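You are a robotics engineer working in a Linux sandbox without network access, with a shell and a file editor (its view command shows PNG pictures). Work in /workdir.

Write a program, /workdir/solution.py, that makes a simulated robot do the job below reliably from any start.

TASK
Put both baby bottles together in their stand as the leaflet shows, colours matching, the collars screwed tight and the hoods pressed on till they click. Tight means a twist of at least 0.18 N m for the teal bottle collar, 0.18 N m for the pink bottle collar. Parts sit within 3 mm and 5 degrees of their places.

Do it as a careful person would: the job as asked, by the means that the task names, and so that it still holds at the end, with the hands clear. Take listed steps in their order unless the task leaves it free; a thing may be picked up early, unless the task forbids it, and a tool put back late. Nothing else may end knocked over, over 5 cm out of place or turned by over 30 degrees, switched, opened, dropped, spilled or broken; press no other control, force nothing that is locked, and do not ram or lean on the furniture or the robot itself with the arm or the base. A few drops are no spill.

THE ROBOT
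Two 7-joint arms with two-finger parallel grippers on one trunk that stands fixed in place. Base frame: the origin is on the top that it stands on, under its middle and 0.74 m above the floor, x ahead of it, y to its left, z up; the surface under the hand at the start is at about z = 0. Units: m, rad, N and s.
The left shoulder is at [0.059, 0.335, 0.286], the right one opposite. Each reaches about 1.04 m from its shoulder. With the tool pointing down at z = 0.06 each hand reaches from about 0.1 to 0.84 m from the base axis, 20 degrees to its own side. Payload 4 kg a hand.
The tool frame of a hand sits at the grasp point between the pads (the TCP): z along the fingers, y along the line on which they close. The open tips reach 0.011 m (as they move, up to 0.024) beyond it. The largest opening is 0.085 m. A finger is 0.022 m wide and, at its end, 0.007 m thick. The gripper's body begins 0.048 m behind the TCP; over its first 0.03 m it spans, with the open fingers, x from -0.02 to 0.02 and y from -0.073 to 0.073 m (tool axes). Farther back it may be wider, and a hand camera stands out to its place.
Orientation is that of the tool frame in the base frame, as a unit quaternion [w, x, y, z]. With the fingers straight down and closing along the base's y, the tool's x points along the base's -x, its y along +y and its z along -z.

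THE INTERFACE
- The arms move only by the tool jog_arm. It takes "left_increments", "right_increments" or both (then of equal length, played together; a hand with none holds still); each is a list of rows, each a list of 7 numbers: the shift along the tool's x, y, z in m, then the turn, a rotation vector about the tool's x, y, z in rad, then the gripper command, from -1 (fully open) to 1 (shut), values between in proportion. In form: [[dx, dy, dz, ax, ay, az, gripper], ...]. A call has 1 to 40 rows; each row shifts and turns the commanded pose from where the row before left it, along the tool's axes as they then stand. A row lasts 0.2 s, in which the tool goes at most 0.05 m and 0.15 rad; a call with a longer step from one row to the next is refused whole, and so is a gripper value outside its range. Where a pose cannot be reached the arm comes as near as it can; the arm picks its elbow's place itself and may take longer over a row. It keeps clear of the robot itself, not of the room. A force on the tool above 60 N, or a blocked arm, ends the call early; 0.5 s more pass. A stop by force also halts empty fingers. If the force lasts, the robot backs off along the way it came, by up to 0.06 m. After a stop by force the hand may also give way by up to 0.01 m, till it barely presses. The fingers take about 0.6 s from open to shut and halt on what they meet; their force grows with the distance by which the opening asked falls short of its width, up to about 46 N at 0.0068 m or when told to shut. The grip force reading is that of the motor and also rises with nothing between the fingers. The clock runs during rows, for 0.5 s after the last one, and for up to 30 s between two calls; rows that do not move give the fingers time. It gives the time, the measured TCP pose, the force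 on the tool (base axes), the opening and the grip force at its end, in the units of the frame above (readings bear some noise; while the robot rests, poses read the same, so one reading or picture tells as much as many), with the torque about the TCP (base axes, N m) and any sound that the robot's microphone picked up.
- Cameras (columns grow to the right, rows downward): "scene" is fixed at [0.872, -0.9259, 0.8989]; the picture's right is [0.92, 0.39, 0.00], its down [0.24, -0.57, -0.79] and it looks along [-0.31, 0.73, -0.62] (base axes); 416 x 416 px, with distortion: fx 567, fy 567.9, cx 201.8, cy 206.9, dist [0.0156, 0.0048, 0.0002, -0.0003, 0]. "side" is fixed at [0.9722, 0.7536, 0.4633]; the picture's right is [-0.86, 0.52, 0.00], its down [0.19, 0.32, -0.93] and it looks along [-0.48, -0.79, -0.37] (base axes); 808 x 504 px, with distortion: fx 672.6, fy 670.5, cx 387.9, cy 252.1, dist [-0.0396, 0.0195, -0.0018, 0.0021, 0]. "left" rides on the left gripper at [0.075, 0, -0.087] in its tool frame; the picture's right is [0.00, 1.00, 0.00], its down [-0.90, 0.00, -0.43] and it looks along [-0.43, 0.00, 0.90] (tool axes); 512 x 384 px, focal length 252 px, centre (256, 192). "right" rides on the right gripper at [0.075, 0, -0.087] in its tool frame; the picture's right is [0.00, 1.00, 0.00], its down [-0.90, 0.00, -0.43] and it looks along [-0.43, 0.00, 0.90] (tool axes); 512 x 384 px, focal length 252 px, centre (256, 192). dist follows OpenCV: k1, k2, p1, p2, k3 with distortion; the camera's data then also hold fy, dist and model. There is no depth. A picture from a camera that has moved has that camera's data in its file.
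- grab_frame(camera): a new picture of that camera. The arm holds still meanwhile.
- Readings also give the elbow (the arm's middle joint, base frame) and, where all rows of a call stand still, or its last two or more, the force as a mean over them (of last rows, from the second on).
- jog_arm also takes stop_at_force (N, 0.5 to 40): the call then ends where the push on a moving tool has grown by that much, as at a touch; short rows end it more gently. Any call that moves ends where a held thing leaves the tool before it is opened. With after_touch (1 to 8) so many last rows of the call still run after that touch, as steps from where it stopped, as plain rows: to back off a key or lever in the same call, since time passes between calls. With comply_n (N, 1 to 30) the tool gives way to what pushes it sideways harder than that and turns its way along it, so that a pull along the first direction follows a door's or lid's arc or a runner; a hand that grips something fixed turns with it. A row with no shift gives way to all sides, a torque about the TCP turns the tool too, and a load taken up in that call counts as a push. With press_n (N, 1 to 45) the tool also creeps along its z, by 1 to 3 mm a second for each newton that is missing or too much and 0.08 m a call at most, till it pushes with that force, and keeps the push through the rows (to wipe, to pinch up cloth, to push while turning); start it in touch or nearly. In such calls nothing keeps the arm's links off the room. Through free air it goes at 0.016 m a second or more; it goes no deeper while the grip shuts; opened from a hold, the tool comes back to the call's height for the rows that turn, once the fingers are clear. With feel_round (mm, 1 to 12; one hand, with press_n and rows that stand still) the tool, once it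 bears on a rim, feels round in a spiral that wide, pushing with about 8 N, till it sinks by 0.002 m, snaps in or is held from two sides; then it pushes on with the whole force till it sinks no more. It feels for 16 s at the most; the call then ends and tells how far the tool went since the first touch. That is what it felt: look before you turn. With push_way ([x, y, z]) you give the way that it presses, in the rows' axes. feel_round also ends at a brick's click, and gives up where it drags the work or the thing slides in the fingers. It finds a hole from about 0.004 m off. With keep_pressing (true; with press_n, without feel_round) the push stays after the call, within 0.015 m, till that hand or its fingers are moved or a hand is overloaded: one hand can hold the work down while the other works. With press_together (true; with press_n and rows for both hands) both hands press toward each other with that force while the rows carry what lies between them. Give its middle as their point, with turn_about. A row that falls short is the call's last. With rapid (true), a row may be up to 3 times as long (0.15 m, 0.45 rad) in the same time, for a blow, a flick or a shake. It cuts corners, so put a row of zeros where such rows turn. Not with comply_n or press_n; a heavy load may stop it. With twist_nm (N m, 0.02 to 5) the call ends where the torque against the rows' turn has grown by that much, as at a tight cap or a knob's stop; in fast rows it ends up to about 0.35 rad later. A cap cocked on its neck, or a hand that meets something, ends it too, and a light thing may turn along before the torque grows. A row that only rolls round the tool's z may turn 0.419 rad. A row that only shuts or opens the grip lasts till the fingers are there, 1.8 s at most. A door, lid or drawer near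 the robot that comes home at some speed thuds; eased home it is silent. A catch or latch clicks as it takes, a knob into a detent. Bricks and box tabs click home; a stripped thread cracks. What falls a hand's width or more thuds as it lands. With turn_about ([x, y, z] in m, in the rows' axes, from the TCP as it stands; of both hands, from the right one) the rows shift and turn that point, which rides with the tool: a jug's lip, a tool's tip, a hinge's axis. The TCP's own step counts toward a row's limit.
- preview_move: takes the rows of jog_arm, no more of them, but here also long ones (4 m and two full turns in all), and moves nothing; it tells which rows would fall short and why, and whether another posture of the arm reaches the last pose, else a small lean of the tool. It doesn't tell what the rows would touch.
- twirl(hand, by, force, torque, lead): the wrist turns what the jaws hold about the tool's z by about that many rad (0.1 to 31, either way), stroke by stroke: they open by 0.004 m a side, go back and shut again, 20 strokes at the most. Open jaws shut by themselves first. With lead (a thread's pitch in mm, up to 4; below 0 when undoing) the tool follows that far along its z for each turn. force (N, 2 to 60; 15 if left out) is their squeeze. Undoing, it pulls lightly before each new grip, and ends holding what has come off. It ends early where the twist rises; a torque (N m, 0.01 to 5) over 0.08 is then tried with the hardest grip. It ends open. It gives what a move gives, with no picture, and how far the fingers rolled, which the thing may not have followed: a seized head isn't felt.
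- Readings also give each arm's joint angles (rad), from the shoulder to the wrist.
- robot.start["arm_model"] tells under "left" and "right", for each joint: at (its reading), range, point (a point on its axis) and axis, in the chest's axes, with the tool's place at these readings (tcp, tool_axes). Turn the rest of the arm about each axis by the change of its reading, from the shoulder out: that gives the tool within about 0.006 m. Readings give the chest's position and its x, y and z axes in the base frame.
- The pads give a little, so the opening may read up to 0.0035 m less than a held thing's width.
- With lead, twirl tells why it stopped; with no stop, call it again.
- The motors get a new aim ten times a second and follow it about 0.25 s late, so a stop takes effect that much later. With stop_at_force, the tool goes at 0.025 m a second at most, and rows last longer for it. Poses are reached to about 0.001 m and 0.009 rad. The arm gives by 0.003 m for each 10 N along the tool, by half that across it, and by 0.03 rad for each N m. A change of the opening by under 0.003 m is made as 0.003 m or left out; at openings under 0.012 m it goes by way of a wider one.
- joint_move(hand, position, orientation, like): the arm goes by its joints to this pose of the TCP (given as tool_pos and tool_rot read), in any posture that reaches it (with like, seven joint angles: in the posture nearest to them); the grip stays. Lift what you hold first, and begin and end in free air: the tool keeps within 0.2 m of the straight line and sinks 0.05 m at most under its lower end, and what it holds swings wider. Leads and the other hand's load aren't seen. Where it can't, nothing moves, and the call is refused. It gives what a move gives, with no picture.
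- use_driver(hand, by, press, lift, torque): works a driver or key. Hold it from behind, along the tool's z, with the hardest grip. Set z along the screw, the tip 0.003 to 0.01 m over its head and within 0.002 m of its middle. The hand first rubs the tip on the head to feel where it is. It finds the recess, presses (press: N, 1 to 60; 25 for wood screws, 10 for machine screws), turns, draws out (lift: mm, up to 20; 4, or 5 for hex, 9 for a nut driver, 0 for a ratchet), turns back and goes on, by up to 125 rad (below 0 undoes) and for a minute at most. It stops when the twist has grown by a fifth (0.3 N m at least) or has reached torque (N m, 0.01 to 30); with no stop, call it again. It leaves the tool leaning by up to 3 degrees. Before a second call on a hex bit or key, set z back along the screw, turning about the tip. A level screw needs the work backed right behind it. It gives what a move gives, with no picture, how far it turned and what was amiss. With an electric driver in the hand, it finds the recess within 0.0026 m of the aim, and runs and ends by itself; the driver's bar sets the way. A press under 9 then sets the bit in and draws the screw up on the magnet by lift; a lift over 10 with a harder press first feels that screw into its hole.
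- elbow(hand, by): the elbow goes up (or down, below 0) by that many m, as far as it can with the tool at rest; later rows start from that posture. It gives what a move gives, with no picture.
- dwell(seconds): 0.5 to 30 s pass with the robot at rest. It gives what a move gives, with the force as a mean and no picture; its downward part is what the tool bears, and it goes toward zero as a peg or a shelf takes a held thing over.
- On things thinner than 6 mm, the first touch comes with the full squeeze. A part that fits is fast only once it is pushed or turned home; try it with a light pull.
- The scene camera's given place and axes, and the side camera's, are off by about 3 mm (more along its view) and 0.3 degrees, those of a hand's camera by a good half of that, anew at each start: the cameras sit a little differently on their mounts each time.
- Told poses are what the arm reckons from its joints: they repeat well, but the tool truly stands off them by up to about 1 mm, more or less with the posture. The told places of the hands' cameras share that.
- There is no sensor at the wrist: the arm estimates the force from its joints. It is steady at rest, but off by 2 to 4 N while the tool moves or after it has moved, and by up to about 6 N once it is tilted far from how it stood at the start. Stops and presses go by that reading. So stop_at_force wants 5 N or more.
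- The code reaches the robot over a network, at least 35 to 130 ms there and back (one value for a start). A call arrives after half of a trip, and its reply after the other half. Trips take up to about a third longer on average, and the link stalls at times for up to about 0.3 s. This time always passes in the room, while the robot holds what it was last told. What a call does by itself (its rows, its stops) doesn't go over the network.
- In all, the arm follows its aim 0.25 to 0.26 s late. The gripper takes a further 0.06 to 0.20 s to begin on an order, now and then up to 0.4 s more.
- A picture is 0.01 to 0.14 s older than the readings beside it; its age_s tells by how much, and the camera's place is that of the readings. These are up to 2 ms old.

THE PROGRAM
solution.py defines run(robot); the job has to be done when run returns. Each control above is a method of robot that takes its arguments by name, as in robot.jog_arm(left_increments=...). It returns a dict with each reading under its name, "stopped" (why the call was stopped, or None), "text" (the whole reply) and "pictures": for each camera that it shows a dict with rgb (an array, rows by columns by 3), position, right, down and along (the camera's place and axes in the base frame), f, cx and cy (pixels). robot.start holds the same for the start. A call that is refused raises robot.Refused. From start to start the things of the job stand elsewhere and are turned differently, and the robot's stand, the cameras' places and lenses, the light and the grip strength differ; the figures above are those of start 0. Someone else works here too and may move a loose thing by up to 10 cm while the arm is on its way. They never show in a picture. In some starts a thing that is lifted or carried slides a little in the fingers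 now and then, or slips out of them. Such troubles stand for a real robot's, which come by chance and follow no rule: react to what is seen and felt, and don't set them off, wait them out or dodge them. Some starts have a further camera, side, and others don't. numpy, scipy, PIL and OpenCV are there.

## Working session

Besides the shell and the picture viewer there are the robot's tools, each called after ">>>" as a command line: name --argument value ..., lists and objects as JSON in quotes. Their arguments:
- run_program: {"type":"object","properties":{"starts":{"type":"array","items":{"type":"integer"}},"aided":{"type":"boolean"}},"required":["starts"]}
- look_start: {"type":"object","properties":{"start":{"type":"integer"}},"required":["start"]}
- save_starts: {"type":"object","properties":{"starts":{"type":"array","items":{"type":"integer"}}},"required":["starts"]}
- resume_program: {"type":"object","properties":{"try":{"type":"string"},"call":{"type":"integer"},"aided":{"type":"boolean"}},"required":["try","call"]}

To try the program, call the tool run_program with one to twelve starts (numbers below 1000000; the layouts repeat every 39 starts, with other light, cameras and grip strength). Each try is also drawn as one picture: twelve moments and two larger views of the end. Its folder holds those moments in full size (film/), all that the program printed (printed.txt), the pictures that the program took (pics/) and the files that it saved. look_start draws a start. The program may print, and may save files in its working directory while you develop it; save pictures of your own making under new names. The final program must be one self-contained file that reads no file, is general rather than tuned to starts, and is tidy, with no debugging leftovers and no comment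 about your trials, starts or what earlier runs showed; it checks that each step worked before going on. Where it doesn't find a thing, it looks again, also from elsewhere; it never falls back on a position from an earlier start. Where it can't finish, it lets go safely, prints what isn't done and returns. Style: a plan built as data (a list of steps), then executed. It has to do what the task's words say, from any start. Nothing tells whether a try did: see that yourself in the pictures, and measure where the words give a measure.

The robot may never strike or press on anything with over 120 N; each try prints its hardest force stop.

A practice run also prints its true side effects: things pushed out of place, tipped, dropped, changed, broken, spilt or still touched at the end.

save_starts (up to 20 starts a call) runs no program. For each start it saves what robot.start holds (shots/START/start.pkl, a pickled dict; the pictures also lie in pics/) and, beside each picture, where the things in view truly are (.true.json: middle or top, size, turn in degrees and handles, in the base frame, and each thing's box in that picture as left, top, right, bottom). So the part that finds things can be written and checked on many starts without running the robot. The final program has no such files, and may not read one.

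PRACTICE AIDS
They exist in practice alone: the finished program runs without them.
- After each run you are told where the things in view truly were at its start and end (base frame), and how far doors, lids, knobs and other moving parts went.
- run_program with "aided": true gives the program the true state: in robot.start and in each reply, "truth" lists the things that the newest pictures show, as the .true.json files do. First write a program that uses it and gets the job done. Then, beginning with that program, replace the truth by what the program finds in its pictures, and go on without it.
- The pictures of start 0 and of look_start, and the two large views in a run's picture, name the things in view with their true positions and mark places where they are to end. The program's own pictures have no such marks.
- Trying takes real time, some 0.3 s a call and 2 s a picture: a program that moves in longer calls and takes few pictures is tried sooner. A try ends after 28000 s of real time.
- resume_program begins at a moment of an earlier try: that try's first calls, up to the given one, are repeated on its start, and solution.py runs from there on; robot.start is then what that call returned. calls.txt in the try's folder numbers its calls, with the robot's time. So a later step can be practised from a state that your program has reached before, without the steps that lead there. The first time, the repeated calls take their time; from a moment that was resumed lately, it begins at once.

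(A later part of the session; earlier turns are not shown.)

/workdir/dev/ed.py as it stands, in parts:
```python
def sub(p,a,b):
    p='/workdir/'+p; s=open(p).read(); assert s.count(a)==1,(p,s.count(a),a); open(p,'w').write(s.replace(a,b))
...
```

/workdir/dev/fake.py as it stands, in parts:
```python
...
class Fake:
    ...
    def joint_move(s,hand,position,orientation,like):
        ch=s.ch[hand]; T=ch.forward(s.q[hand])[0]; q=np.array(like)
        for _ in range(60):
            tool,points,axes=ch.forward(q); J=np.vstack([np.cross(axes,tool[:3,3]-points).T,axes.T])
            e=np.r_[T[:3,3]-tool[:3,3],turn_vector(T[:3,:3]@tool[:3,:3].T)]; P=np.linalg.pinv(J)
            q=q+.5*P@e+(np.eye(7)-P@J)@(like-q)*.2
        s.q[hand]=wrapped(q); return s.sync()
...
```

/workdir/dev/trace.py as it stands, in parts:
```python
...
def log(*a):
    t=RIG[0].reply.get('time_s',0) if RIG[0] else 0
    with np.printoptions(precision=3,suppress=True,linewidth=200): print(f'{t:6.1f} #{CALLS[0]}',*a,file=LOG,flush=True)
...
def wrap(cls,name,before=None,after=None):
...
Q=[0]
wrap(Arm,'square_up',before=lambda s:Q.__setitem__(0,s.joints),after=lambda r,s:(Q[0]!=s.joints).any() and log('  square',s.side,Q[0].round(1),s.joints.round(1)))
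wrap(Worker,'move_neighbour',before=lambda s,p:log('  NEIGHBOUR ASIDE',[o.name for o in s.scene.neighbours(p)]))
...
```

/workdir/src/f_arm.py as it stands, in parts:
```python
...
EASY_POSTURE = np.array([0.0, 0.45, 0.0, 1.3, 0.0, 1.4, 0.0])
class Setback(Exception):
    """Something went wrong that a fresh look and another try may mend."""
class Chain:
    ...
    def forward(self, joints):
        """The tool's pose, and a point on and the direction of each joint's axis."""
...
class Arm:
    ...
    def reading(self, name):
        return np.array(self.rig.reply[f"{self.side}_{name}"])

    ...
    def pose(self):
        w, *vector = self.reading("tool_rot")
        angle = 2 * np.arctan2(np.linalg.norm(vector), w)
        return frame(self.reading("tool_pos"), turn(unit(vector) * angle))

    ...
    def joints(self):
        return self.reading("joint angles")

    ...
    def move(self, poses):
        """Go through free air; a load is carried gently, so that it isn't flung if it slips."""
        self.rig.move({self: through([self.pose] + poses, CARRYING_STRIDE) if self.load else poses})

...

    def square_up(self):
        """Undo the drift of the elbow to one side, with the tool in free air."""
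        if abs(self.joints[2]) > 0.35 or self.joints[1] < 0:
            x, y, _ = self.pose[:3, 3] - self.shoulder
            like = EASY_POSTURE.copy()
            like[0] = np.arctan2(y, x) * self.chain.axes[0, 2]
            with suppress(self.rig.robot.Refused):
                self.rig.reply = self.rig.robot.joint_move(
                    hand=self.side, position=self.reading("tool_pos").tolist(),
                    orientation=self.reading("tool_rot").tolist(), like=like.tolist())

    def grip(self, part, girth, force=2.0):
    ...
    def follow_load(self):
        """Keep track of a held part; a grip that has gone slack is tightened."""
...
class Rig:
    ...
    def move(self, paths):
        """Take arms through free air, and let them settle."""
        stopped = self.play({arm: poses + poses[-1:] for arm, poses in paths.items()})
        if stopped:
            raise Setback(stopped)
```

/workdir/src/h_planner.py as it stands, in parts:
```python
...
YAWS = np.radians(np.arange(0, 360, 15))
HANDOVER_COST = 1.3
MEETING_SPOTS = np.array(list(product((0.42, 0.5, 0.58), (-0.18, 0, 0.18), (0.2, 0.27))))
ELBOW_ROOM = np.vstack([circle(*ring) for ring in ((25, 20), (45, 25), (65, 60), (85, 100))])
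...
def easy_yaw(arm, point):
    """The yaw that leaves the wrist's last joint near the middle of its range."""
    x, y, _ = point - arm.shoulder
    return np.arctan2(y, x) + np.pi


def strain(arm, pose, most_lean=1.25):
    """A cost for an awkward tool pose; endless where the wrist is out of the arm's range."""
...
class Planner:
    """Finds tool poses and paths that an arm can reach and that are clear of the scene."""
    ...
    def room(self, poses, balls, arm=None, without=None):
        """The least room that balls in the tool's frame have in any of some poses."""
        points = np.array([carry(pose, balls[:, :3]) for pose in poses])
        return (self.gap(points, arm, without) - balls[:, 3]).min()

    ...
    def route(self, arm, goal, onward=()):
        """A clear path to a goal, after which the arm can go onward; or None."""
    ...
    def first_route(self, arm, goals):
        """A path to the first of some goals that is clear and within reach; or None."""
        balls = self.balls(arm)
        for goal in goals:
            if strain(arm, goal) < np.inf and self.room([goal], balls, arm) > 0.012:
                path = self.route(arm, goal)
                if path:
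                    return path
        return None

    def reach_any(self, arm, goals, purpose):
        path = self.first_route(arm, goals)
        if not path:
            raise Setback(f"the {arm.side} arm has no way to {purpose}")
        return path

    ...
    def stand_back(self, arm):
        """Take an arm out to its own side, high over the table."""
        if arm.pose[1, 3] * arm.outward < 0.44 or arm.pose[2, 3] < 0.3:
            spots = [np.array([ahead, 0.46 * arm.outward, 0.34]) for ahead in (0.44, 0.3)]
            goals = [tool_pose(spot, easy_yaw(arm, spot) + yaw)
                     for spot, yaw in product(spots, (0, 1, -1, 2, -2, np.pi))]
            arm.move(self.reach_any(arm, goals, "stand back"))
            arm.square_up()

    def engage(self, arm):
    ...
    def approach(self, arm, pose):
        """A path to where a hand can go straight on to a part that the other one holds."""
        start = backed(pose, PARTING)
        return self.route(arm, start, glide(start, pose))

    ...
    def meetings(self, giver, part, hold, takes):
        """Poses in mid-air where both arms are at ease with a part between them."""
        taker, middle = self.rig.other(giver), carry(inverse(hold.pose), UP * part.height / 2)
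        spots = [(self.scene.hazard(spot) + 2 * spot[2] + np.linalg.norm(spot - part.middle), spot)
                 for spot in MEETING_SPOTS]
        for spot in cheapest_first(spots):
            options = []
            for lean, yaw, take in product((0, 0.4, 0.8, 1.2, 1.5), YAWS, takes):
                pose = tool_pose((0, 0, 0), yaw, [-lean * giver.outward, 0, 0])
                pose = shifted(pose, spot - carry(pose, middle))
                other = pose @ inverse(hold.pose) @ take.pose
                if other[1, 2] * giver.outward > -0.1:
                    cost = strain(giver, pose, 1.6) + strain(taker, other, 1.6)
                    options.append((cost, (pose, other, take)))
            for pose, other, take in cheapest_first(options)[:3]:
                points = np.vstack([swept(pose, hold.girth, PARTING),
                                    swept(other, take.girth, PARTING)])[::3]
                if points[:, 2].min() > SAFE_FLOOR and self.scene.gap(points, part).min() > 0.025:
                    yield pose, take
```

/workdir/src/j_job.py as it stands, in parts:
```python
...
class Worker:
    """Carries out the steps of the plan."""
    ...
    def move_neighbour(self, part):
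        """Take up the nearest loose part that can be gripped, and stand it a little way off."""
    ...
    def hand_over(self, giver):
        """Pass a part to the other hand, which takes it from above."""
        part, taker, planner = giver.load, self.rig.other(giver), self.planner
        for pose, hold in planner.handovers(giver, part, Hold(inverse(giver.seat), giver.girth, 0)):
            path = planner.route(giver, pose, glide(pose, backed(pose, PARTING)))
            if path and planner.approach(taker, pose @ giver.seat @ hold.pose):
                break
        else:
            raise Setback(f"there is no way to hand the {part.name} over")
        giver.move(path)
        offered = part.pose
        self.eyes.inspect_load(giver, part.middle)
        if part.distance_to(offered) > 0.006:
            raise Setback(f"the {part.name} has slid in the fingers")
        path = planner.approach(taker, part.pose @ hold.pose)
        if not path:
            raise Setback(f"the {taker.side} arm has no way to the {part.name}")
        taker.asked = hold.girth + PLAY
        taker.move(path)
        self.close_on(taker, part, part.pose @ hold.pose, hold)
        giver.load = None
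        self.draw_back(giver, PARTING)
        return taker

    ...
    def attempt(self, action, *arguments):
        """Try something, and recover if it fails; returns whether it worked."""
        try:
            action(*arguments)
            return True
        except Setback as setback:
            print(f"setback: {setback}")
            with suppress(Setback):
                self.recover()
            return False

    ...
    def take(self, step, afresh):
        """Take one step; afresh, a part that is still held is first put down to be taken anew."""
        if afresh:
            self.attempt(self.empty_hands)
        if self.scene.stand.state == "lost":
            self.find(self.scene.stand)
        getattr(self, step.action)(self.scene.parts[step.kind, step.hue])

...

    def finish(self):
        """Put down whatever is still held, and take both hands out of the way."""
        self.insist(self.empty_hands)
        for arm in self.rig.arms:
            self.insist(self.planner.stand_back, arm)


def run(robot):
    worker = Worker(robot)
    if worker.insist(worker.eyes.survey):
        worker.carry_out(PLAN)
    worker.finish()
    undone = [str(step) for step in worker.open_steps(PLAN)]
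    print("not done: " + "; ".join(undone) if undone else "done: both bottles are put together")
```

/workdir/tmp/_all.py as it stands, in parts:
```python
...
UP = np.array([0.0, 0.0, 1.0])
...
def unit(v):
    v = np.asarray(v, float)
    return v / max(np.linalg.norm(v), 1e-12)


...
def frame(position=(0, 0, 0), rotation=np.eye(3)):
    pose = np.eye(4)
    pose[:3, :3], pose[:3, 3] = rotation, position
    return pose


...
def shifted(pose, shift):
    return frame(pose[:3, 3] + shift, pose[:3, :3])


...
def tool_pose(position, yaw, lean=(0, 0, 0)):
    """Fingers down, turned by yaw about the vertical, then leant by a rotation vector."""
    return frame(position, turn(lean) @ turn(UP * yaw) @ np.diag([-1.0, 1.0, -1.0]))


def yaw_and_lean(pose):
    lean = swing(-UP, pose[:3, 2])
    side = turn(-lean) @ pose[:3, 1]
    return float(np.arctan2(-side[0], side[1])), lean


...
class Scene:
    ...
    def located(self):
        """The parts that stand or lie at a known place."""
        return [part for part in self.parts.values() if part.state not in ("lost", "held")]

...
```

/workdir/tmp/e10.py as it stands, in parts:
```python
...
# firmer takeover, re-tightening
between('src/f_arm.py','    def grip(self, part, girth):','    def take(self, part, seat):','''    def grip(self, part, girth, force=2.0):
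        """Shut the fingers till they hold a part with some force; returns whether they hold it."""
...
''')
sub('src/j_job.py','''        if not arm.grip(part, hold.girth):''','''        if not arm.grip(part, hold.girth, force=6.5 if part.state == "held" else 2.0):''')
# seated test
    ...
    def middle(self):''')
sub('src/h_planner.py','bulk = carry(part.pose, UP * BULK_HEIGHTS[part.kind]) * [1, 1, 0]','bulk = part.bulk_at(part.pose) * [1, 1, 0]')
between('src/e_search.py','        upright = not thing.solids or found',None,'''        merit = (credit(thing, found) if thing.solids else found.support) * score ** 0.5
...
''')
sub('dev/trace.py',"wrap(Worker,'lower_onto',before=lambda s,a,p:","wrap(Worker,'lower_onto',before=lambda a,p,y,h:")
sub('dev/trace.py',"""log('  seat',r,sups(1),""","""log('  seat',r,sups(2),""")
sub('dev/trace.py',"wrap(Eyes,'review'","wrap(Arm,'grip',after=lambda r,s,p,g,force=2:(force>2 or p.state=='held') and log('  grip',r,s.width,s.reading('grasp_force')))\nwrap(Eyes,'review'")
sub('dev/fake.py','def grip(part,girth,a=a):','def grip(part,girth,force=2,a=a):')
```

```bash
cd /workdir && python3 - <<'E'
import sys; sys.path.insert(0,'dev')
from ed import sub
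sub('src/f_arm.py','''    def square_up(self):
        """Undo the drift of the elbow to one side, with the tool in free air."""
        if abs(self.joints[2]) > 0.35 or self.joints[1] < 0:
            x, y, _ = self.pose[:3, 3] - self.shoulder
            like = EASY_POSTURE.copy()
            like[0] = np.arctan2(y, x) * self.chain.axes[0, 2]
            with suppress(self.rig.robot.Refused):
                self.rig.reply = self.rig.robot.joint_move(
                    hand=self.side, position=self.reading("tool_pos").tolist(),
                    orientation=self.reading("tool_rot").tolist(), like=like.tolist())
''','''    def is_wound_up(self):
        """Whether the elbow has drifted to one side, or the shoulder or the wrist bent over."""
        return abs(self.joints[2]) > 0.35 or self.joints[[1, 5]].min() < 0

    def unwind(self, pose):
        """Go by the joints into an easy posture, from free air to a pose in free air."""
        x, y, _ = pose[:3, 3] - self.shoulder
        like = EASY_POSTURE.copy()
        like[0] = np.arctan2(y, x) * self.chain.axes[0, 2]
        orientation = np.roll(Rotation.from_matrix(pose[:3, :3]).as_quat(), 1)
        with suppress(self.rig.robot.Refused):
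            self.rig.reply = self.rig.robot.joint_move(
                hand=self.side, position=pose[:3, 3].tolist(), orientation=orientation.tolist(),
                like=like.tolist())
        self.follow_load()
''')
sub('src/h_planner.py','''        """Take an arm out to its own side, high over the table."""
        if arm.pose[1, 3] * arm.outward < 0.44 or arm.pose[2, 3] < 0.3:
            spots = [np.array([ahead, 0.46 * arm.outward, 0.34]) for ahead in (0.44, 0.3)]
            goals = [tool_pose(spot, easy_yaw(arm, spot) + yaw)
                     for spot, yaw in product(spots, (0, 1, -1, 2, -2, np.pi))]
            arm.move(self.reach_any(arm, goals, "stand back"))
            arm.square_up()
''','''        """Take an arm out to its own side, high over the table; by its joints if need be."""
        if arm.pose[1, 3] * arm.outward > 0.44 and arm.pose[2, 3] > 0.3:
            return
        spots = [np.array([ahead, 0.46 * arm.outward, 0.34]) for ahead in (0.44, 0.3)]
        goals = [tool_pose(spot, easy_yaw(arm, spot) + yaw)
                 for spot, yaw in product(spots, (0, 1, -1, 2, -2, np.pi))]
        path = self.first_route(arm, goals)
        if path:
            arm.move(path)
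            if arm.is_wound_up():
                arm.unwind(arm.pose)
        else:
            above = [shifted(arm.pose, (0, aside * arm.outward, height - arm.pose[2, 3]))
                     for height, aside in product((0.42, 0.36), (0.06, 0))]
            paths = filter(None, (self.route(arm, goal) for goal in above))
            arm.move(next(paths, None) or self.reach_any(arm, above, "stand back"))
            arm.unwind(shifted(goals[0], UP * 0.05))
''')
sub('src/j_job.py','''        path = planner.approach(taker, part.pose @ hold.pose)
        if not path:
            raise Setback(f"the {taker.side} arm has no way to the {part.name}")
''','''        path = planner.approach(taker, part.pose @ hold.pose)
        if not path:
            planner.stand_back(taker)
            path = planner.approach(taker, part.pose @ hold.pose)
        if not path:
            raise Setback(f"the {taker.side} arm has no way to the {part.name}")
''')
sub('src/j_job.py','''        """Take one step; afresh, a part that is still held is first put down to be taken anew."""
        if afresh:
            self.attempt(self.empty_hands)
''','''        """Take one step; afresh, it begins with both hands empty and out of the way."""
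        if afresh:
            self.clear_hands()
''')
sub('src/j_job.py','''    def finish(self):
''','''    def clear_hands(self):
''')
sub('src/j_job.py','worker.finish()','worker.clear_hands()')
sub('dev/trace.py',"wrap(Arm,'square_up',before=lambda s:Q.__setitem__(0,s.joints),after=lambda r,s:(Q[0]!=s.joints).any() and log('  square',s.side,Q[0].round(1),s.joints.round(1)))",
 "wrap(Arm,'unwind',before=lambda s,p:Q.__setitem__(0,(s.joints,s.pose)),after=lambda r,s,p:log('  square' if np.allclose(p,Q[0][1]) else f'  UNWIND from {Q[0][1][:3,3].round(2)} to {s.pose[:3,3].round(2)}',s.side,Q[0][0].round(1),s.joints.round(1),s.rig.reply['stopped']))")
sub('dev/fake.py',"ch=s.ch[hand]; T=ch.forward(s.q[hand])[0]; q=np.array(like)","ch=s.ch[hand]; T=frame(position,Rotation.from_quat(np.roll(orientation,-1)).as_matrix()); q=np.array(like)")
E
dev/two.sh dev.fuzz 726 647 422 405 14 199 693 724 498 185
```

```text
726 teal collar OK  31s [] ['there is no way to hand the teal collar over'] 2
end
647 teal nipple OK  10s ['push_out'] ['there was no room to grip the teal nipple'] 1
405 teal hood OK  22s [] ['there is no way to hand the teal hood over'] 1
end
```

```bash
cd /workdir && python3 - <<'E'
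import sys; sys.path.insert(0,'dev')
from ed import sub
sub('src/h_planner.py','''            above = [shifted(arm.pose, (0, aside * arm.outward, height - arm.pose[2, 3]))
                     for height, aside in product((0.42, 0.36), (0.06, 0))]
            paths = filter(None, (self.route(arm, goal) for goal in above))
            arm.move(next(paths, None) or self.reach_any(arm, above, "stand back"))
''','''            away = unit((spots[0] - arm.pose[:3, 3]) * [1, 1, 0])
            above = [shifted(arm.pose, away * far + UP * (height - arm.pose[2, 3]))
                     for height, far in product((0.42, 0.36), (0.2, 0.1, 0))]
            arm.move(self.reach_any(arm, above, "stand back"))
''')
sub('src/h_planner.py',"if strain(arm, goal) < np.inf and self.room([goal], balls, arm) > 0.012:","if strain(arm, goal, LEVEL_LEAN) < np.inf and self.room([goal], balls, arm) > 0.012:")
sub('src/h_planner.py',"cost = strain(giver, pose, 1.6) + strain(taker, other, 1.6)","cost = strain(giver, pose, LEVEL_LEAN) + strain(taker, other, LEVEL_LEAN)")
sub('src/h_planner.py',"HANDOVER_COST = 1.3\n","LEVEL_LEAN = 1.6\nHANDOVER_COST = 1.3\n")
sub('src/j_job.py',"        except Setback as setback:\n","        except (Setback, ValueError) as setback:  # the latter from a degenerate fit or plan\n")
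E
cat > dev/crowd.py <<'E'
# dev: force the rare ways out: a neighbour moved aside once, and unwinding by the joints
CR=dict(neighbour=None,rng=np.random.default_rng(5),unwinds=0)
_pg=Worker.plan_grasp
def _crowded(s,part,arms):
    if part.kind=='nipple' and CR['neighbour'] is None:
        CR['neighbour']=part; others=[o for o in s.scene.located() if o.state=='loose' and o.kind in('collar','hood')]
        s.scene.neighbours=lambda p:sorted(others,key=lambda o:np.linalg.norm(o.middle-p.middle))
        s.move_neighbour(part); del s.scene.neighbours; raise Setback('forced: neighbour moved')
    return _pg(s,part,arms)
Worker.plan_grasp=_crowded
_sback=Planner.stand_back
def _wound(s,arm):
    lean=np.linalg.norm(yaw_and_lean(arm.pose)[1])
    if CR['unwinds']<5 and not(arm.pose[1,3]*arm.outward>.44 and arm.pose[2,3]>.3) and CR['rng'].random()<(.06 if lean<.8 else .3):
        CR['unwinds']+=1
        def once(arm,goals): del s.first_route
        s.first_route=once
    return _sback(s,arm)
Planner.stand_back=_wound
E
dev/two.sh dev.fuzz 726 647 422 405 && python3 build.py trace butter2 crowd && awk 'length>100' src/*.py && python3 -c "print([(s,s%39) for s in (5069,5071,5072,5073,5075,5079,5081,5084,5098,5107)])"
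```

```text
726 teal collar OK  27s [] ['there is no way to hand the teal collar over'] 2
end
647 teal nipple OK  10s ['push_out'] ['there was no room to grip the teal nipple'] 1
405 teal hood OK  18s [] ['there is no way to hand the teal hood over'] 1
end
2428 lines
[(5069, 38), (5071, 1), (5072, 2), (5073, 3), (5075, 5), (5079, 9), (5081, 11), (5084, 14), (5098, 28), (5107, 37)]
```

>>> run_program --starts '[5069,5071,5072,5073,5075,5079,5081,5084,5098,5107]' --aided true

```text
start 5069: the program ran to its end; ended at 1017 s after 628 calls; force stops 0; side effects: none; picture: runs/039_start5069/film.png
truly, at the start (base frame, m): bottle stand middle [0.499, -0.101, 0.015], turned -51.0 degrees; teal baby bottle middle [0.411, -0.274, 0.058], turned 118.0 degrees; bottle vent middle [0.426, -0.414, 0.063], turned 92.0 degrees; bottle nipple middle [0.542, -0.393, 0.03], turned 100.0 degrees; pink baby bottle middle [0.442, 0.055, 0.058], turned -70.0 degrees; bottle vent middle [0.435, 0.18, 0.063], turned 90.0 degrees; bottle nipple middle [0.506, 0.152, 0.03], turned -9.0 degrees; teal bottle collar middle [0.588, -0.262, 0.02], turned -153.0 degrees; teal bottle hood middle [0.654, -0.465, 0.03], turned -166.0 degrees; pink bottle collar middle [0.547, 0.074, 0.02], turned -77.0 degrees; pink bottle hood middle [0.582, 0.223, 0.034], turned 38.0 degrees; left bottle parts board middle [0.509, -0.362, 0.041], turned 92.0 degrees; right bottle parts board middle [0.52, 0.13, 0.041], turned 90.0 degrees; baby bottle leaflet middle [0.218, -0.018, 0.133], turned 91.0 degrees; small laundry bin middle [0.345, 0.385, 0.038], turned 90.0 degrees; orange t-shirt middle [0.333, 0.392, 0.033], its own corners (two of the hem, then the upper outer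 ends) [[0.388, 0.423, 0.006], [0.377, 0.357, 0.006], [0.352, 0.308, 0.008], [0.305, 0.416, 0.005]], the middle of its top edge [0.333, 0.33, 0.031], 21% lying open
truly, at the end (base frame, m): bottle stand middle [0.502, -0.098, 0.015], turned -52.0 degrees; teal baby bottle middle [0.469, -0.054, 0.056], turned -48.0 degrees; bottle vent middle [0.469, -0.054, 0.079], turned -115.0 degrees; bottle nipple middle [0.469, -0.054, 0.128], turned -97.0 degrees; pink baby bottle middle [0.536, -0.141, 0.056], turned -138.0 degrees; bottle vent middle [0.536, -0.141, 0.079], turned 89.0 degrees; bottle nipple middle [0.537, -0.141, 0.128], turned -9.0 degrees; teal bottle collar middle [0.469, -0.054, 0.104], turned 91.0 degrees; teal bottle hood middle [0.469, -0.054, 0.133], turned -142.0 degrees; pink bottle collar middle [0.536, -0.141, 0.104], turned -24.0 degrees; pink bottle hood middle [0.536, -0.141, 0.133], turned -30.0 degrees; orange t-shirt middle [0.333, 0.392, 0.033], its own corners (two of the hem, then the upper outer ends) [[0.388, 0.423, 0.006], [0.377, 0.357, 0.006], [0.352, 0.308, 0.008], [0.305, 0.416, 0.005]], the middle of its top edge [0.333, 0.33, 0.031], 21% lying open; small laundry bin middle [0.345, 0.385, 0.038], turned 90.0 degrees; left bottle parts board middle [0.509, -0.362, 0.041], turned 92.0 degrees
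setback: the pink bottle slipped out of the fingers
setback: the teal vent slipped out of the fingers
setback: forced: neighbour moved
setback: the pink nipple slipped out of the fingers
setback: the teal collar slipped out of the fingers
setback: the pink hood slipped out of the fingers
done: both bottles are put together

start 5071: the program ran to its end; ended at 1031 s after 601 calls; force stops 0; side effects: none; picture: runs/039_start5071/film.png
truly, at the start (base frame, m): bottle stand middle [0.477, -0.068, 0.015], turned -23.0 degrees; teal baby bottle middle [0.417, -0.197, 0.058], turned 177.0 degrees; bottle vent middle [0.421, -0.326, 0.063], turned 88.0 degrees; bottle nipple middle [0.632, -0.385, 0.027], turned 23.0 degrees; pink baby bottle middle [0.523, 0.189, 0.058], turned -165.0 degrees; bottle vent middle [0.459, 0.252, 0.063], turned 94.0 degrees; bottle nipple middle [0.424, 0.157, 0.03], turned 138.0 degrees; teal bottle collar middle [0.518, -0.234, 0.02], turned 88.0 degrees; teal bottle hood middle [0.548, -0.363, 0.034], turned -85.0 degrees; pink bottle collar middle [0.603, 0.314, 0.019], turned -175.0 degrees; pink bottle hood middle [0.636, 0.21, 0.034], turned 157.0 degrees; left bottle parts board middle [0.507, -0.279, 0.041], turned 88.0 degrees; right bottle parts board middle [0.547, 0.207, 0.041], turned 94.0 degrees; baby bottle leaflet middle [0.211, 0.063, 0.133], turned 94.0 degrees
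truly, at the end (base frame, m): bottle stand middle [0.481, -0.065, 0.015], turned -24.0 degrees; teal baby bottle middle [0.431, -0.042, 0.056], turned -156.0 degrees; bottle vent middle [0.43, -0.041, 0.079], turned -74.0 degrees; bottle nipple middle [0.431, -0.041, 0.128], turned -92.0 degrees; pink baby bottle middle [0.531, -0.087, 0.056], turned -33.0 degrees; bottle vent middle [0.531, -0.087, 0.079], turned -85.0 degrees; bottle nipple middle [0.532, -0.087, 0.128], turned 27.0 degrees; teal bottle collar middle [0.431, -0.042, 0.104], turned 81.0 degrees; teal bottle hood middle [0.431, -0.042, 0.133], turned -62.0 degrees; pink bottle collar middle [0.531, -0.087, 0.104], turned 173.0 degrees; pink bottle hood middle [0.531, -0.087, 0.133], turned 100.0 degrees; orange t-shirt middle [0.333, 0.492, 0.033], its own corners (two of the hem, then the upper outer ends) [[0.388, 0.523, 0.006], [0.377, 0.457, 0.006], [0.352, 0.408, 0.008], [0.305, 0.516, 0.005]], the middle of its top edge [0.333, 0.43, 0.031], 21% lying open; small laundry bin middle [0.345, 0.485, 0.038], turned 90.0 degrees; left bottle parts board middle [0.507, -0.279, 0.041], turned 88.0 degrees; right bottle parts board middle [0.547, 0.207, 0.041], turned 94.0 degrees
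setback: the teal bottle slipped out of the fingers
setback: the pink vent slipped out of the fingers
setback: the pink hood isn't where it was
setback: the pink nipple slipped out of the fingers
setback: the teal collar slipped out of the fingers
setback: the teal hood slipped out of the fingers
done: both bottles are put together

start 5072: the program ran to its end; ended at 944 s after 591 calls; force stops 0; side effects: none; picture: runs/039_start5072/film.png
truly, at the start (base frame, m): bottle stand middle [0.479, -0.068, 0.015], turned 1.0 degrees; teal baby bottle middle [0.497, -0.231, 0.058], turned -107.0 degrees; bottle vent middle [0.468, -0.359, 0.063], turned 102.0 degrees; bottle nipple middle [0.603, -0.378, 0.03], turned -33.0 degrees; pink baby bottle middle [0.398, 0.121, 0.058], turned -39.0 degrees; bottle vent middle [0.444, 0.26, 0.063], turned 88.0 degrees; bottle nipple middle [0.593, 0.26, 0.03], turned -36.0 degrees; teal bottle collar middle [0.604, -0.193, 0.02], turned -109.0 degrees; teal bottle hood middle [0.613, -0.282, 0.034], turned 18.0 degrees; pink bottle collar middle [0.551, 0.137, 0.02], turned 23.0 degrees; pink bottle hood middle [0.665, 0.164, 0.032], turned 14.0 degrees; right bottle parts board middle [0.527, 0.206, 0.041], turned 88.0 degrees; left bottle parts board middle [0.541, -0.293, 0.041], turned 102.0 degrees; baby bottle leaflet middle [0.209, -0.023, 0.133], turned 78.0 degrees
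truly, at the end (base frame, m): bottle stand middle [0.483, -0.067, 0.015], turned 0.0 degrees; teal baby bottle middle [0.428, -0.067, 0.056], turned 49.0 degrees; bottle vent middle [0.429, -0.067, 0.079], turned -98.0 degrees; bottle nipple middle [0.429, -0.066, 0.128], turned -59.0 degrees; pink baby bottle middle [0.538, -0.067, 0.056], turned 80.0 degrees; bottle vent middle [0.537, -0.067, 0.079], turned -152.0 degrees; bottle nipple middle [0.537, -0.067, 0.128], turned 84.0 degrees; teal bottle collar middle [0.428, -0.067, 0.104], turned -155.0 degrees; teal bottle hood middle [0.428, -0.067, 0.133], turned 26.0 degrees; pink bottle collar middle [0.538, -0.067, 0.104], turned -34.0 degrees; pink bottle hood middle [0.538, -0.067, 0.133], turned -22.0 degrees; orange t-shirt middle [0.333, 0.492, 0.033], its own corners (two of the hem, then the upper outer ends) [[0.388, 0.523, 0.006], [0.377, 0.457, 0.006], [0.352, 0.408, 0.008], [0.305, 0.516, 0.005]], the middle of its top edge [0.333, 0.43, 0.031], 21% lying open; small laundry bin middle [0.345, 0.485, 0.038], turned 90.0 degrees; left bottle parts board middle [0.543, -0.255, 0.041], turned 94.0 degrees; right bottle parts board middle [0.527, 0.206, 0.041], turned 88.0 degrees
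setback: the teal bottle slipped out of the fingers
setback: the teal vent slipped out of the fingers
setback: did not drop
setback: the teal nipple slipped out of the fingers
setback: there was no room to grip the teal nipple
setback: the pink collar slipped out of the fingers
done: both bottles are put together

start 5073: the program ran to its end; ended at 1106 s after 623 calls; force stops 0; side effects: none; picture: runs/039_start5073/film.png
truly, at the start (base frame, m): bottle stand middle [0.431, 0.099, 0.015], turned 174.0 degrees; teal baby bottle middle [0.502, -0.163, 0.058], turned 95.0 degrees; bottle vent middle [0.385, -0.182, 0.063], turned 86.0 degrees; bottle nipple middle [0.464, -0.091, 0.03], turned -95.0 degrees; pink baby bottle middle [0.411, 0.271, 0.058], turned 93.0 degrees; bottle vent middle [0.396, 0.365, 0.063], turned 93.0 degrees; bottle nipple middle [0.494, 0.435, 0.026], turned -78.0 degrees; teal bottle collar middle [0.584, -0.069, 0.02], turned 144.0 degrees; teal bottle hood middle [0.611, -0.2, 0.032], turned -114.0 degrees; pink bottle collar middle [0.517, 0.234, 0.02], turned -178.0 degrees; pink bottle hood middle [0.59, 0.295, 0.034], turned -16.0 degrees; right bottle parts board middle [0.484, 0.32, 0.041], turned 93.0 degrees; left bottle parts board middle [0.473, -0.139, 0.041], turned 86.0 degrees; baby bottle leaflet middle [0.176, 0.005, 0.133], turned 86.0 degrees; small laundry bin middle [0.295, 0.585, 0.038], turned 90.0 degrees; orange t-shirt middle [0.283, 0.592, 0.033], its own corners (two of the hem, then the upper outer ends) [[0.338, 0.623, 0.006], [0.327, 0.557, 0.006], [0.302, 0.508, 0.008], [0.255, 0.616, 0.005]], the middle of its top edge [0.283, 0.53, 0.031], 21% lying open
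truly, at the end (base frame, m): bottle stand middle [0.435, 0.096, 0.015], turned 173.0 degrees; teal baby bottle middle [0.49, 0.089, 0.056], turned -66.0 degrees; bottle vent middle [0.49, 0.09, 0.079], turned -84.0 degrees; bottle nipple middle [0.49, 0.09, 0.128], turned -144.0 degrees; pink baby bottle middle [0.381, 0.102, 0.056], turned -55.0 degrees; bottle vent middle [0.381, 0.102, 0.079], turned -65.0 degrees; bottle nipple middle [0.381, 0.102, 0.128], turned 56.0 degrees; teal bottle collar middle [0.49, 0.089, 0.104], turned 123.0 degrees; teal bottle hood middle [0.49, 0.089, 0.133], turned -86.0 degrees; pink bottle collar middle [0.381, 0.102, 0.104], turned -105.0 degrees; pink bottle hood middle [0.381, 0.102, 0.133], turned -41.0 degrees; right bottle parts board middle [0.484, 0.32, 0.041], turned 93.0 degrees; orange t-shirt middle [0.283, 0.592, 0.033], its own corners (two of the hem, then the upper outer ends) [[0.338, 0.623, 0.006], [0.327, 0.557, 0.006], [0.302, 0.508, 0.008], [0.255, 0.616, 0.005]], the middle of its top edge [0.283, 0.53, 0.031], 21% lying open; small laundry bin middle [0.295, 0.585, 0.038], turned 90.0 degrees
setback: the pink bottle slipped out of the fingers
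setback: the pink vent slipped out of the fingers
setback: forced: neighbour moved
setback: the teal nipple slipped out of the fingers
setback: the teal collar slipped out of the fingers
setback: the teal hood slipped out of the fingers
done: both bottles are put together

start 5075: the program ran to its end; ended at 1194 s after 705 calls; force stops 0; side effects: none; picture: runs/039_start5075/film.png
truly, at the start (base frame, m): bottle stand middle [0.509, -0.034, 0.015], turned 103.0 degrees; teal baby bottle middle [0.391, -0.202, 0.058], turned 5.0 degrees; bottle vent middle [0.422, -0.318, 0.063], turned 91.0 degrees; bottle nipple middle [0.581, -0.2, 0.03], turned -17.0 degrees; pink baby bottle middle [0.384, 0.156, 0.058], turned -86.0 degrees; bottle vent middle [0.422, 0.279, 0.063], turned 90.0 degrees; bottle nipple middle [0.576, 0.219, 0.03], turned 166.0 degrees; teal bottle collar middle [0.561, -0.376, 0.017], turned 119.0 degrees; teal bottle hood middle [0.622, -0.277, 0.034], turned 127.0 degrees; pink bottle collar middle [0.575, 0.123, 0.018], turned -72.0 degrees; pink bottle hood middle [0.623, 0.295, 0.034], turned 2.0 degrees; left bottle parts board middle [0.506, -0.267, 0.041], turned 91.0 degrees; right bottle parts board middle [0.507, 0.23, 0.041], turned 90.0 degrees; baby bottle leaflet middle [0.217, -0.057, 0.133], turned 98.0 degrees; small laundry bin middle [0.345, 0.485, 0.038], turned 90.0 degrees; orange t-shirt middle [0.333, 0.492, 0.033], its own corners (two of the hem, then the upper outer ends) [[0.388, 0.523, 0.006], [0.377, 0.457, 0.006], [0.352, 0.408, 0.008], [0.305, 0.516, 0.005]], the middle of its top edge [0.333, 0.43, 0.031], 21% lying open
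truly, at the end (base frame, m): bottle stand middle [0.511, -0.035, 0.015], turned 102.0 degrees; teal baby bottle middle [0.523, -0.09, 0.056], turned -158.0 degrees; bottle vent middle [0.522, -0.089, 0.079], turned 96.0 degrees; bottle nipple middle [0.522, -0.089, 0.128], turned 138.0 degrees; pink baby bottle middle [0.499, 0.018, 0.056], turned 167.0 degrees; bottle vent middle [0.499, 0.018, 0.079], turned -13.0 degrees; bottle nipple middle [0.499, 0.018, 0.128], turned 72.0 degrees; teal bottle collar middle [0.523, -0.09, 0.104], turned -126.0 degrees; teal bottle hood middle [0.523, -0.09, 0.133], turned 162.0 degrees; pink bottle collar middle [0.499, 0.018, 0.104], turned 5.0 degrees; pink bottle hood middle [0.499, 0.018, 0.133], turned -51.0 degrees; orange t-shirt middle [0.333, 0.492, 0.033], its own corners (two of the hem, then the upper outer ends) [[0.388, 0.523, 0.006], [0.377, 0.457, 0.006], [0.352, 0.408, 0.008], [0.305, 0.516, 0.005]], the middle of its top edge [0.333, 0.43, 0.031], 21% lying open; small laundry bin middle [0.345, 0.485, 0.038], turned 90.0 degrees; left bottle parts board middle [0.509, -0.266, 0.041], turned 91.0 degrees; right bottle parts board middle [0.507, 0.23, 0.041], turned 90.0 degrees
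setback: the teal bottle slipped out of the fingers
setback: the teal vent slipped out of the fingers
setback: forced: neighbour moved
setback: the pink nipple slipped out of the fingers
setback: the teal collar slipped out of the fingers
setback: the right arm has no way to stand back
setback: the teal collar isn't where it was
setback: the pink hood slipped out of the fingers
done: both bottles are put together

start 5079: the program ran to its end; ended at 1036 s after 625 calls; force stops 0; side effects: none; picture: runs/039_start5079/film.png
truly, at the start (base frame, m): bottle stand middle [0.516, 0.01, 0.015], turned 168.0 degrees; teal baby bottle middle [0.417, -0.176, 0.058], turned -16.0 degrees; bottle vent middle [0.435, -0.312, 0.063], turned 91.0 degrees; bottle nipple middle [0.584, -0.356, 0.03], turned -10.0 degrees; pink baby bottle middle [0.351, 0.066, 0.026], turned -26.0 degrees; bottle vent middle [0.42, 0.277, 0.063], turned 91.0 degrees; bottle nipple middle [0.5, 0.319, 0.03], turned 67.0 degrees; teal bottle collar middle [0.592, -0.173, 0.02], turned 116.0 degrees; teal bottle hood middle [0.524, -0.285, 0.034], turned 114.0 degrees; pink bottle collar middle [0.645, 0.145, 0.016], turned 8.0 degrees; pink bottle hood middle [0.634, 0.294, 0.034], turned -165.0 degrees; right bottle parts board middle [0.506, 0.228, 0.041], turned 91.0 degrees; baby bottle leaflet middle [0.218, -0.008, 0.133], turned 96.0 degrees; small laundry bin middle [0.345, 0.485, 0.038], turned 90.0 degrees; orange t-shirt middle [0.333, 0.492, 0.033], its own corners (two of the hem, then the upper outer ends) [[0.388, 0.523, 0.006], [0.377, 0.457, 0.006], [0.352, 0.408, 0.008], [0.305, 0.516, 0.005]], the middle of its top edge [0.333, 0.43, 0.031],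 21% lying open; left bottle parts board middle [0.519, -0.26, 0.041], turned 91.0 degrees
truly, at the end (base frame, m): bottle stand middle [0.518, 0.01, 0.015], turned 167.0 degrees; teal baby bottle middle [0.573, -0.003, 0.056], turned 132.0 degrees; bottle vent middle [0.572, -0.002, 0.079], turned -133.0 degrees; bottle nipple middle [0.572, -0.003, 0.128], turned 150.0 degrees; pink baby bottle middle [0.465, 0.022, 0.056], turned 24.0 degrees; bottle vent middle [0.465, 0.021, 0.079], turned -148.0 degrees; bottle nipple middle [0.465, 0.021, 0.128], turned 174.0 degrees; teal bottle collar middle [0.573, -0.003, 0.104], turned 87.0 degrees; teal bottle hood middle [0.573, -0.003, 0.133], turned 106.0 degrees; pink bottle collar middle [0.465, 0.022, 0.104], turned -65.0 degrees; pink bottle hood middle [0.465, 0.022, 0.133], turned 108.0 degrees; orange t-shirt middle [0.333, 0.492, 0.033], its own corners (two of the hem, then the upper outer ends) [[0.388, 0.523, 0.006], [0.377, 0.457, 0.006], [0.352, 0.408, 0.008], [0.305, 0.516, 0.005]], the middle of its top edge [0.333, 0.43, 0.031], 21% lying open; small laundry bin middle [0.345, 0.485, 0.038], turned 90.0 degrees; left bottle parts board middle [0.519, -0.26, 0.041], turned 91.0 degrees; right bottle parts board middle [0.505, 0.23, 0.041], turned 90.0 degrees
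setback: the pink bottle slipped out of the fingers
setback: the teal vent slipped out of the fingers
setback: forced: neighbour moved
setback: the teal nipple slipped out of the fingers
setback: the teal collar slipped out of the fingers
setback: the pink hood isn't where it was
setback: the teal hood slipped out of the fingers
done: both bottles are put together

start 5081: the program ran to its end; ended at 2396 s after 1237 calls; force stops 0; side effects: none; picture: runs/039_start5081/film.png
truly, at the start (base frame, m): bottle stand middle [0.519, -0.004, 0.015], turned -153.0 degrees; teal baby bottle middle [0.31, -0.019, 0.058], turned 53.0 degrees; bottle vent middle [0.208, -0.096, 0.063], turned 39.0 degrees; bottle nipple middle [0.21, -0.194, 0.028], turned -100.0 degrees; pink baby bottle middle [0.672, 0.256, 0.058], turned 5.0 degrees; bottle vent middle [0.625, 0.311, 0.063], turned 45.0 degrees; bottle nipple middle [0.665, 0.124, 0.03], turned -113.0 degrees; teal bottle collar middle [0.41, -0.163, 0.02], turned 48.0 degrees; teal bottle hood middle [0.358, -0.249, 0.034], turned -44.0 degrees; pink bottle collar middle [0.625, 0.177, 0.02], turned 45.0 degrees; pink bottle hood middle [0.817, 0.194, 0.03], turned -89.0 degrees; baby bottle leaflet middle [0.318, 0.295, 0.133], turned 45.0 degrees; right bottle parts board middle [0.649, 0.216, 0.041], turned 45.0 degrees; left bottle parts board middle [0.3, -0.131, 0.041], turned 39.0 degrees
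truly, at the end (base frame, m): bottle stand middle [0.521, -0.004, 0.015], turned -153.0 degrees; teal baby bottle middle [0.571, 0.021, 0.056], turned -12.0 degrees; bottle vent middle [0.571, 0.021, 0.08], turned -13.0 degrees; bottle nipple middle [0.571, 0.021, 0.128], turned 55.0 degrees; pink baby bottle middle [0.472, -0.029, 0.056], turned 83.0 degrees; bottle vent middle [0.472, -0.029, 0.079], turned 170.0 degrees; bottle nipple middle [0.472, -0.029, 0.128], turned 39.0 degrees; teal bottle collar middle [0.466, -0.026, 0.124], turned 82.0 degrees; teal bottle hood middle [0.358, -0.249, 0.034], turned -44.0 degrees; pink bottle collar middle [0.472, -0.029, 0.104], turned -111.0 degrees; pink bottle hood middle [0.783, 0.259, 0.03], turned -74.0 degrees; baby bottle leaflet middle [0.318, 0.295, 0.133], turned 45.0 degrees; orange t-shirt middle [0.724, 0.537, 0.033], its own corners (two of the hem, then the upper outer ends) [[0.785, 0.52, 0.006], [0.731, 0.481, 0.006], [0.678, 0.464, 0.008], [0.722, 0.573, 0.005]], the middle of its top edge [0.681, 0.493, 0.031], 21% lying open; small laundry bin middle [0.728, 0.524, 0.038], turned 45.0 degrees
setback: the pink bottle slipped out of the fingers
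setback: the teal bottle isn't where it was
setback: the teal vent slipped out of the fingers
setback: forced: neighbour moved
setback: the teal nipple slipped out of the fingers
setback: there was no room to grip the teal nipple
setback: the stand isn't where it was
setback: the stand isn't where it was
setback: the stand isn't where it was
setback: the stand isn't where it was
setback: the stand isn't where it was
setback: the stand isn't where it was
setback: the teal collar slipped out of the fingers
setback: the teal collar is nowhere to be seen
setback: the teal collar is nowhere to be seen
setback: the teal collar is nowhere to be seen
setback: the teal collar is nowhere to be seen
setback: the teal collar is nowhere to be seen
setback: the teal collar is nowhere to be seen
setback: the teal collar is nowhere to be seen
setback: the teal collar is nowhere to be seen
setback: the teal collar is nowhere to be seen
setback: the pink hood doesn't go in
setback: the pink hood doesn't go in
setback: the pink hood doesn't go in
setback: the pink hood doesn't go in
setback: the pink hood doesn't go in
setback: the pink hood doesn't go in
setback: the pink hood doesn't go in
setback: the pink hood doesn't go in
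setback: the pink hood doesn't go in
setback: the pink hood doesn't go in
not done: set in the teal collar; check the teal collar; screw tight the teal collar; set in the pink hood; check the pink hood; press on the pink hood; set in the teal hood; check the teal hood; press on the teal hood

start 5084: the program ran to its end; ended at 961 s after 593 calls; force stops 0; side effects: none; picture: runs/039_start5084/film.png
truly, at the start (base frame, m): bottle stand middle [0.462, -0.025, 0.015], turned -2.0 degrees; teal baby bottle middle [0.422, -0.251, 0.058], turned -115.0 degrees; bottle vent middle [0.435, -0.32, 0.063], turned 90.0 degrees; bottle nipple middle [0.661, -0.209, 0.027], turned 67.0 degrees; pink baby bottle middle [0.549, 0.4, 0.026], turned 177.0 degrees; bottle vent middle [0.468, 0.297, 0.063], turned 82.0 degrees; bottle nipple middle [0.633, 0.139, 0.03], turned -162.0 degrees; teal bottle collar middle [0.636, -0.375, 0.017], turned 46.0 degrees; teal bottle hood middle [0.449, -0.16, 0.032], turned -9.0 degrees; pink bottle collar middle [0.647, 0.334, 0.017], turned -92.0 degrees; pink bottle hood middle [0.526, 0.143, 0.034], turned -158.0 degrees; right bottle parts board middle [0.545, 0.236, 0.041], turned 82.0 degrees; baby bottle leaflet middle [0.214, 0.028, 0.133], turned 89.0 degrees; left bottle parts board middle [0.52, -0.27, 0.041], turned 90.0 degrees; small laundry bin middle [0.345, 0.485, 0.038], turned 90.0 degrees; orange t-shirt middle [0.333, 0.492, 0.033], its own corners (two of the hem, then the upper outer ends) [[0.388, 0.523, 0.006], [0.377, 0.457, 0.006], [0.352, 0.408, 0.008], [0.305, 0.516, 0.005]], the middle of its top edge [0.333, 0.43, 0.031], 21% lying open
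truly, at the end (base frame, m): bottle stand middle [0.465, -0.022, 0.015], turned -3.0 degrees; teal baby bottle middle [0.41, -0.018, 0.056], turned 125.0 degrees; bottle vent middle [0.411, -0.017, 0.079], turned -67.0 degrees; bottle nipple middle [0.411, -0.017, 0.128], turned -86.0 degrees; pink baby bottle middle [0.52, -0.026, 0.056], turned 58.0 degrees; bottle vent middle [0.52, -0.025, 0.079], turned -170.0 degrees; bottle nipple middle [0.52, -0.026, 0.128], turned -34.0 degrees; teal bottle collar middle [0.41, -0.018, 0.104], turned 94.0 degrees; teal bottle hood middle [0.41, -0.018, 0.133], turned -173.0 degrees; pink bottle collar middle [0.52, -0.026, 0.104], turned 116.0 degrees; pink bottle hood middle [0.52, -0.026, 0.133], turned -165.0 degrees; orange t-shirt middle [0.333, 0.492, 0.033], its own corners (two of the hem, then the upper outer ends) [[0.388, 0.523, 0.006], [0.377, 0.457, 0.006], [0.352, 0.408, 0.008], [0.305, 0.516, 0.005]], the middle of its top edge [0.333, 0.43, 0.031], 21% lying open; small laundry bin middle [0.345, 0.485, 0.038], turned 90.0 degrees; left bottle parts board middle [0.52, -0.27, 0.041], turned 90.0 degrees; right bottle parts board middle [0.545, 0.236, 0.041], turned 82.0 degrees
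setback: the pink bottle slipped out of the fingers
setback: the teal vent slipped out of the fingers
setback: forced: neighbour moved
setback: the pink nipple slipped out of the fingers
setback: the pink collar slipped out of the fingers
setback: the teal hood slipped out of the fingers
done: both bottles are put together

start 5098: the program ran to its end; ended at 1542 s after 714 calls; force stops 0; side effects: pink bottle on the floor; picture: runs/039_start5098/film.png
truly, at the start (base frame, m): bottle stand middle [0.414, 0.009, 0.015], turned 109.0 degrees; teal baby bottle middle [0.295, -0.161, 0.049], turned 117.0 degrees; bottle vent middle [0.385, -0.27, 0.063], turned 90.0 degrees; bottle nipple middle [0.457, -0.316, 0.03], turned 158.0 degrees; pink baby bottle middle [0.536, 0.25, 0.058], turned 7.0 degrees; bottle vent middle [0.399, 0.319, 0.063], turned 91.0 degrees; bottle nipple middle [0.604, 0.187, 0.03], turned -164.0 degrees; teal bottle collar middle [0.48, -0.175, 0.02], turned 90.0 degrees; teal bottle hood middle [0.567, -0.186, 0.034], turned -143.0 degrees; pink bottle collar middle [0.518, 0.173, 0.02], turned -81.0 degrees; pink bottle hood middle [0.601, 0.34, 0.034], turned -40.0 degrees; right bottle parts board middle [0.485, 0.27, 0.041], turned 91.0 degrees; left bottle parts board middle [0.47, -0.22, 0.041], turned 90.0 degrees; baby bottle leaflet middle [0.185, -0.019, 0.133], turned 88.0 degrees; small laundry bin middle [0.295, 0.535, 0.038], turned 90.0 degrees; orange t-shirt middle [0.283, 0.542, 0.033], its own corners (two of the hem, then the upper outer ends) [[0.338, 0.573, 0.006], [0.327, 0.507, 0.006], [0.302, 0.458, 0.008], [0.255, 0.566, 0.005]], the middle of its top edge [0.283, 0.48, 0.031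], 21% lying open
truly, at the end (base frame, m): bottle stand middle [0.414, 0.009, 0.015], turned 109.0 degrees; teal baby bottle middle [0.432, -0.043, 0.056], turned -102.0 degrees; bottle vent middle [0.432, -0.043, 0.079], turned -84.0 degrees; bottle nipple middle [0.432, -0.042, 0.128], turned -171.0 degrees; pink baby bottle middle [1.605, -0.6, -0.714], turned -131.0 degrees; bottle vent middle [0.399, 0.319, 0.063], turned 91.0 degrees; bottle nipple middle [0.604, 0.187, 0.03], turned -164.0 degrees; teal bottle collar middle [0.432, -0.043, 0.104], turned 61.0 degrees; teal bottle hood middle [0.432, -0.043, 0.133], turned -111.0 degrees; pink bottle collar middle [0.518, 0.173, 0.02], turned -81.0 degrees; pink bottle hood middle [0.601, 0.34, 0.034], turned -40.0 degrees; orange t-shirt middle [0.283, 0.542, 0.033], its own corners (two of the hem, then the upper outer ends) [[0.338, 0.573, 0.006], [0.327, 0.507, 0.006], [0.302, 0.458, 0.008], [0.255, 0.566, 0.005]], the middle of its top edge [0.283, 0.48, 0.031], 21% lying open; small laundry bin middle [0.295, 0.535, 0.038], turned 90.0 degrees; right bottle parts board middle [0.485, 0.27, 0.041], turned 91.0 degrees; left bottle parts board middle [0.47, -0.22, 0.041], turned 90.0 degrees
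setback: the pink bottle slipped out of the fingers
setback: the pink bottle is nowhere to be seen
setback: the pink bottle is nowhere to be seen
setback: the pink bottle is nowhere to be seen
setback: the pink bottle is nowhere to be seen
setback: the pink bottle is nowhere to be seen
setback: the pink bottle is nowhere to be seen
setback: the pink bottle is nowhere to be seen
setback: the pink bottle is nowhere to be seen
setback: the pink bottle is nowhere to be seen
setback: the teal vent slipped out of the fingers
setback: the teal collar isn't where it was
setback: the teal nipple slipped out of the fingers
not done: set in the pink bottle; check the pink bottle; set in the pink vent; check the pink vent; set in the pink nipple; check the pink nipple; set in the pink collar; check the pink collar; screw tight the pink collar; set in the pink hood; check the pink hood; press on the pink hood

start 5107: the program ran to its end; ended at 1799 s after 992 calls; force stops 0; side effects: pink hood on the floor; picture: runs/039_start5107/film.png
truly, at the start (base frame, m): bottle stand middle [0.531, -0.114, 0.015], turned -83.0 degrees; teal baby bottle middle [0.395, -0.315, 0.058], turned 156.0 degrees; bottle vent middle [0.435, -0.42, 0.063], turned 90.0 degrees; bottle nipple middle [0.655, -0.476, 0.026], turned 21.0 degrees; pink baby bottle middle [0.492, 0.079, 0.058], turned 178.0 degrees; bottle vent middle [0.452, 0.176, 0.063], turned 89.0 degrees; bottle nipple middle [0.55, 0.237, 0.027], turned -141.0 degrees; teal bottle collar middle [0.53, -0.325, 0.02], turned 90.0 degrees; teal bottle hood middle [0.615, -0.317, 0.034], turned 138.0 degrees; pink bottle collar middle [0.623, 0.151, 0.02], turned 89.0 degrees; pink bottle hood middle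 [0.664, 0.228, 0.03], turned -101.0 degrees; baby bottle leaflet middle [0.224, -0.054, 0.133], turned 93.0 degrees; right bottle parts board middle [0.536, 0.124, 0.041], turned 89.0 degrees; left bottle parts board middle [0.52, -0.37, 0.041], turned 90.0 degrees; orange t-shirt middle [0.333, 0.392, 0.033], its own corners (two of the hem, then the upper outer ends) [[0.388, 0.423, 0.006], [0.377, 0.357, 0.006], [0.352, 0.308, 0.008], [0.305, 0.416, 0.005]], the middle of its top edge [0.333, 0.33, 0.031], 21% lying open; small laundry bin middle [0.345, 0.385, 0.038], turned 90.0 degrees
truly, at the end (base frame, m): bottle stand middle [0.533, -0.112, 0.015], turned -84.0 degrees; teal baby bottle middle [0.527, -0.057, 0.056], turned 10.0 degrees; bottle vent middle [0.527, -0.057, 0.079], turned 62.0 degrees; bottle nipple middle [0.527, -0.057, 0.128], turned -146.0 degrees; pink baby bottle middle [0.539, -0.167, 0.056], turned -140.0 degrees; bottle vent middle [0.54, -0.167, 0.079], turned 80.0 degrees; bottle nipple middle [0.539, -0.167, 0.128], turned -82.0 degrees; teal bottle collar middle [0.527, -0.057, 0.104], turned -101.0 degrees; teal bottle hood middle [0.527, -0.057, 0.133], turned 168.0 degrees; pink bottle collar middle [0.539, -0.167, 0.104], turned -110.0 degrees; pink bottle hood middle [1.617, 1.058, -0.712], turned -52.0 degrees; orange t-shirt middle [0.333, 0.392, 0.033], its own corners (two of the hem, then the upper outer ends) [[0.388, 0.423, 0.006], [0.377, 0.357, 0.006], [0.352, 0.308, 0.008], [0.305, 0.416, 0.005]], the middle of its top edge [0.333, 0.33, 0.031], 21% lying open; small laundry bin middle [0.345, 0.385, 0.038], turned 90.0 degrees; left bottle parts board middle [0.521, -0.369, 0.041], turned 89.0 degrees
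setback: the pink bottle slipped out of the fingers
setback: the right arm has no way to stand back
setback: the right arm has no way to stand back
setback: the right arm has no way to stand back
setback: the teal vent slipped out of the fingers
setback: forced: neighbour moved
setback: the teal nipple slipped out of the fingers
setback: the teal collar slipped out of the fingers
setback: the pink hood slipped out of the fingers
setback: the pink hood is nowhere to be seen
setback: the pink hood is nowhere to be seen
setback: the pink hood is nowhere to be seen
setback: the pink hood is nowhere to be seen
setback: the pink hood is nowhere to be seen
setback: the pink hood is nowhere to be seen
setback: the pink hood is nowhere to be seen
setback: the pink hood is nowhere to be seen
setback: the pink hood is nowhere to be seen
not done: set in the pink hood; check the pink hood; press on the pink hood
```

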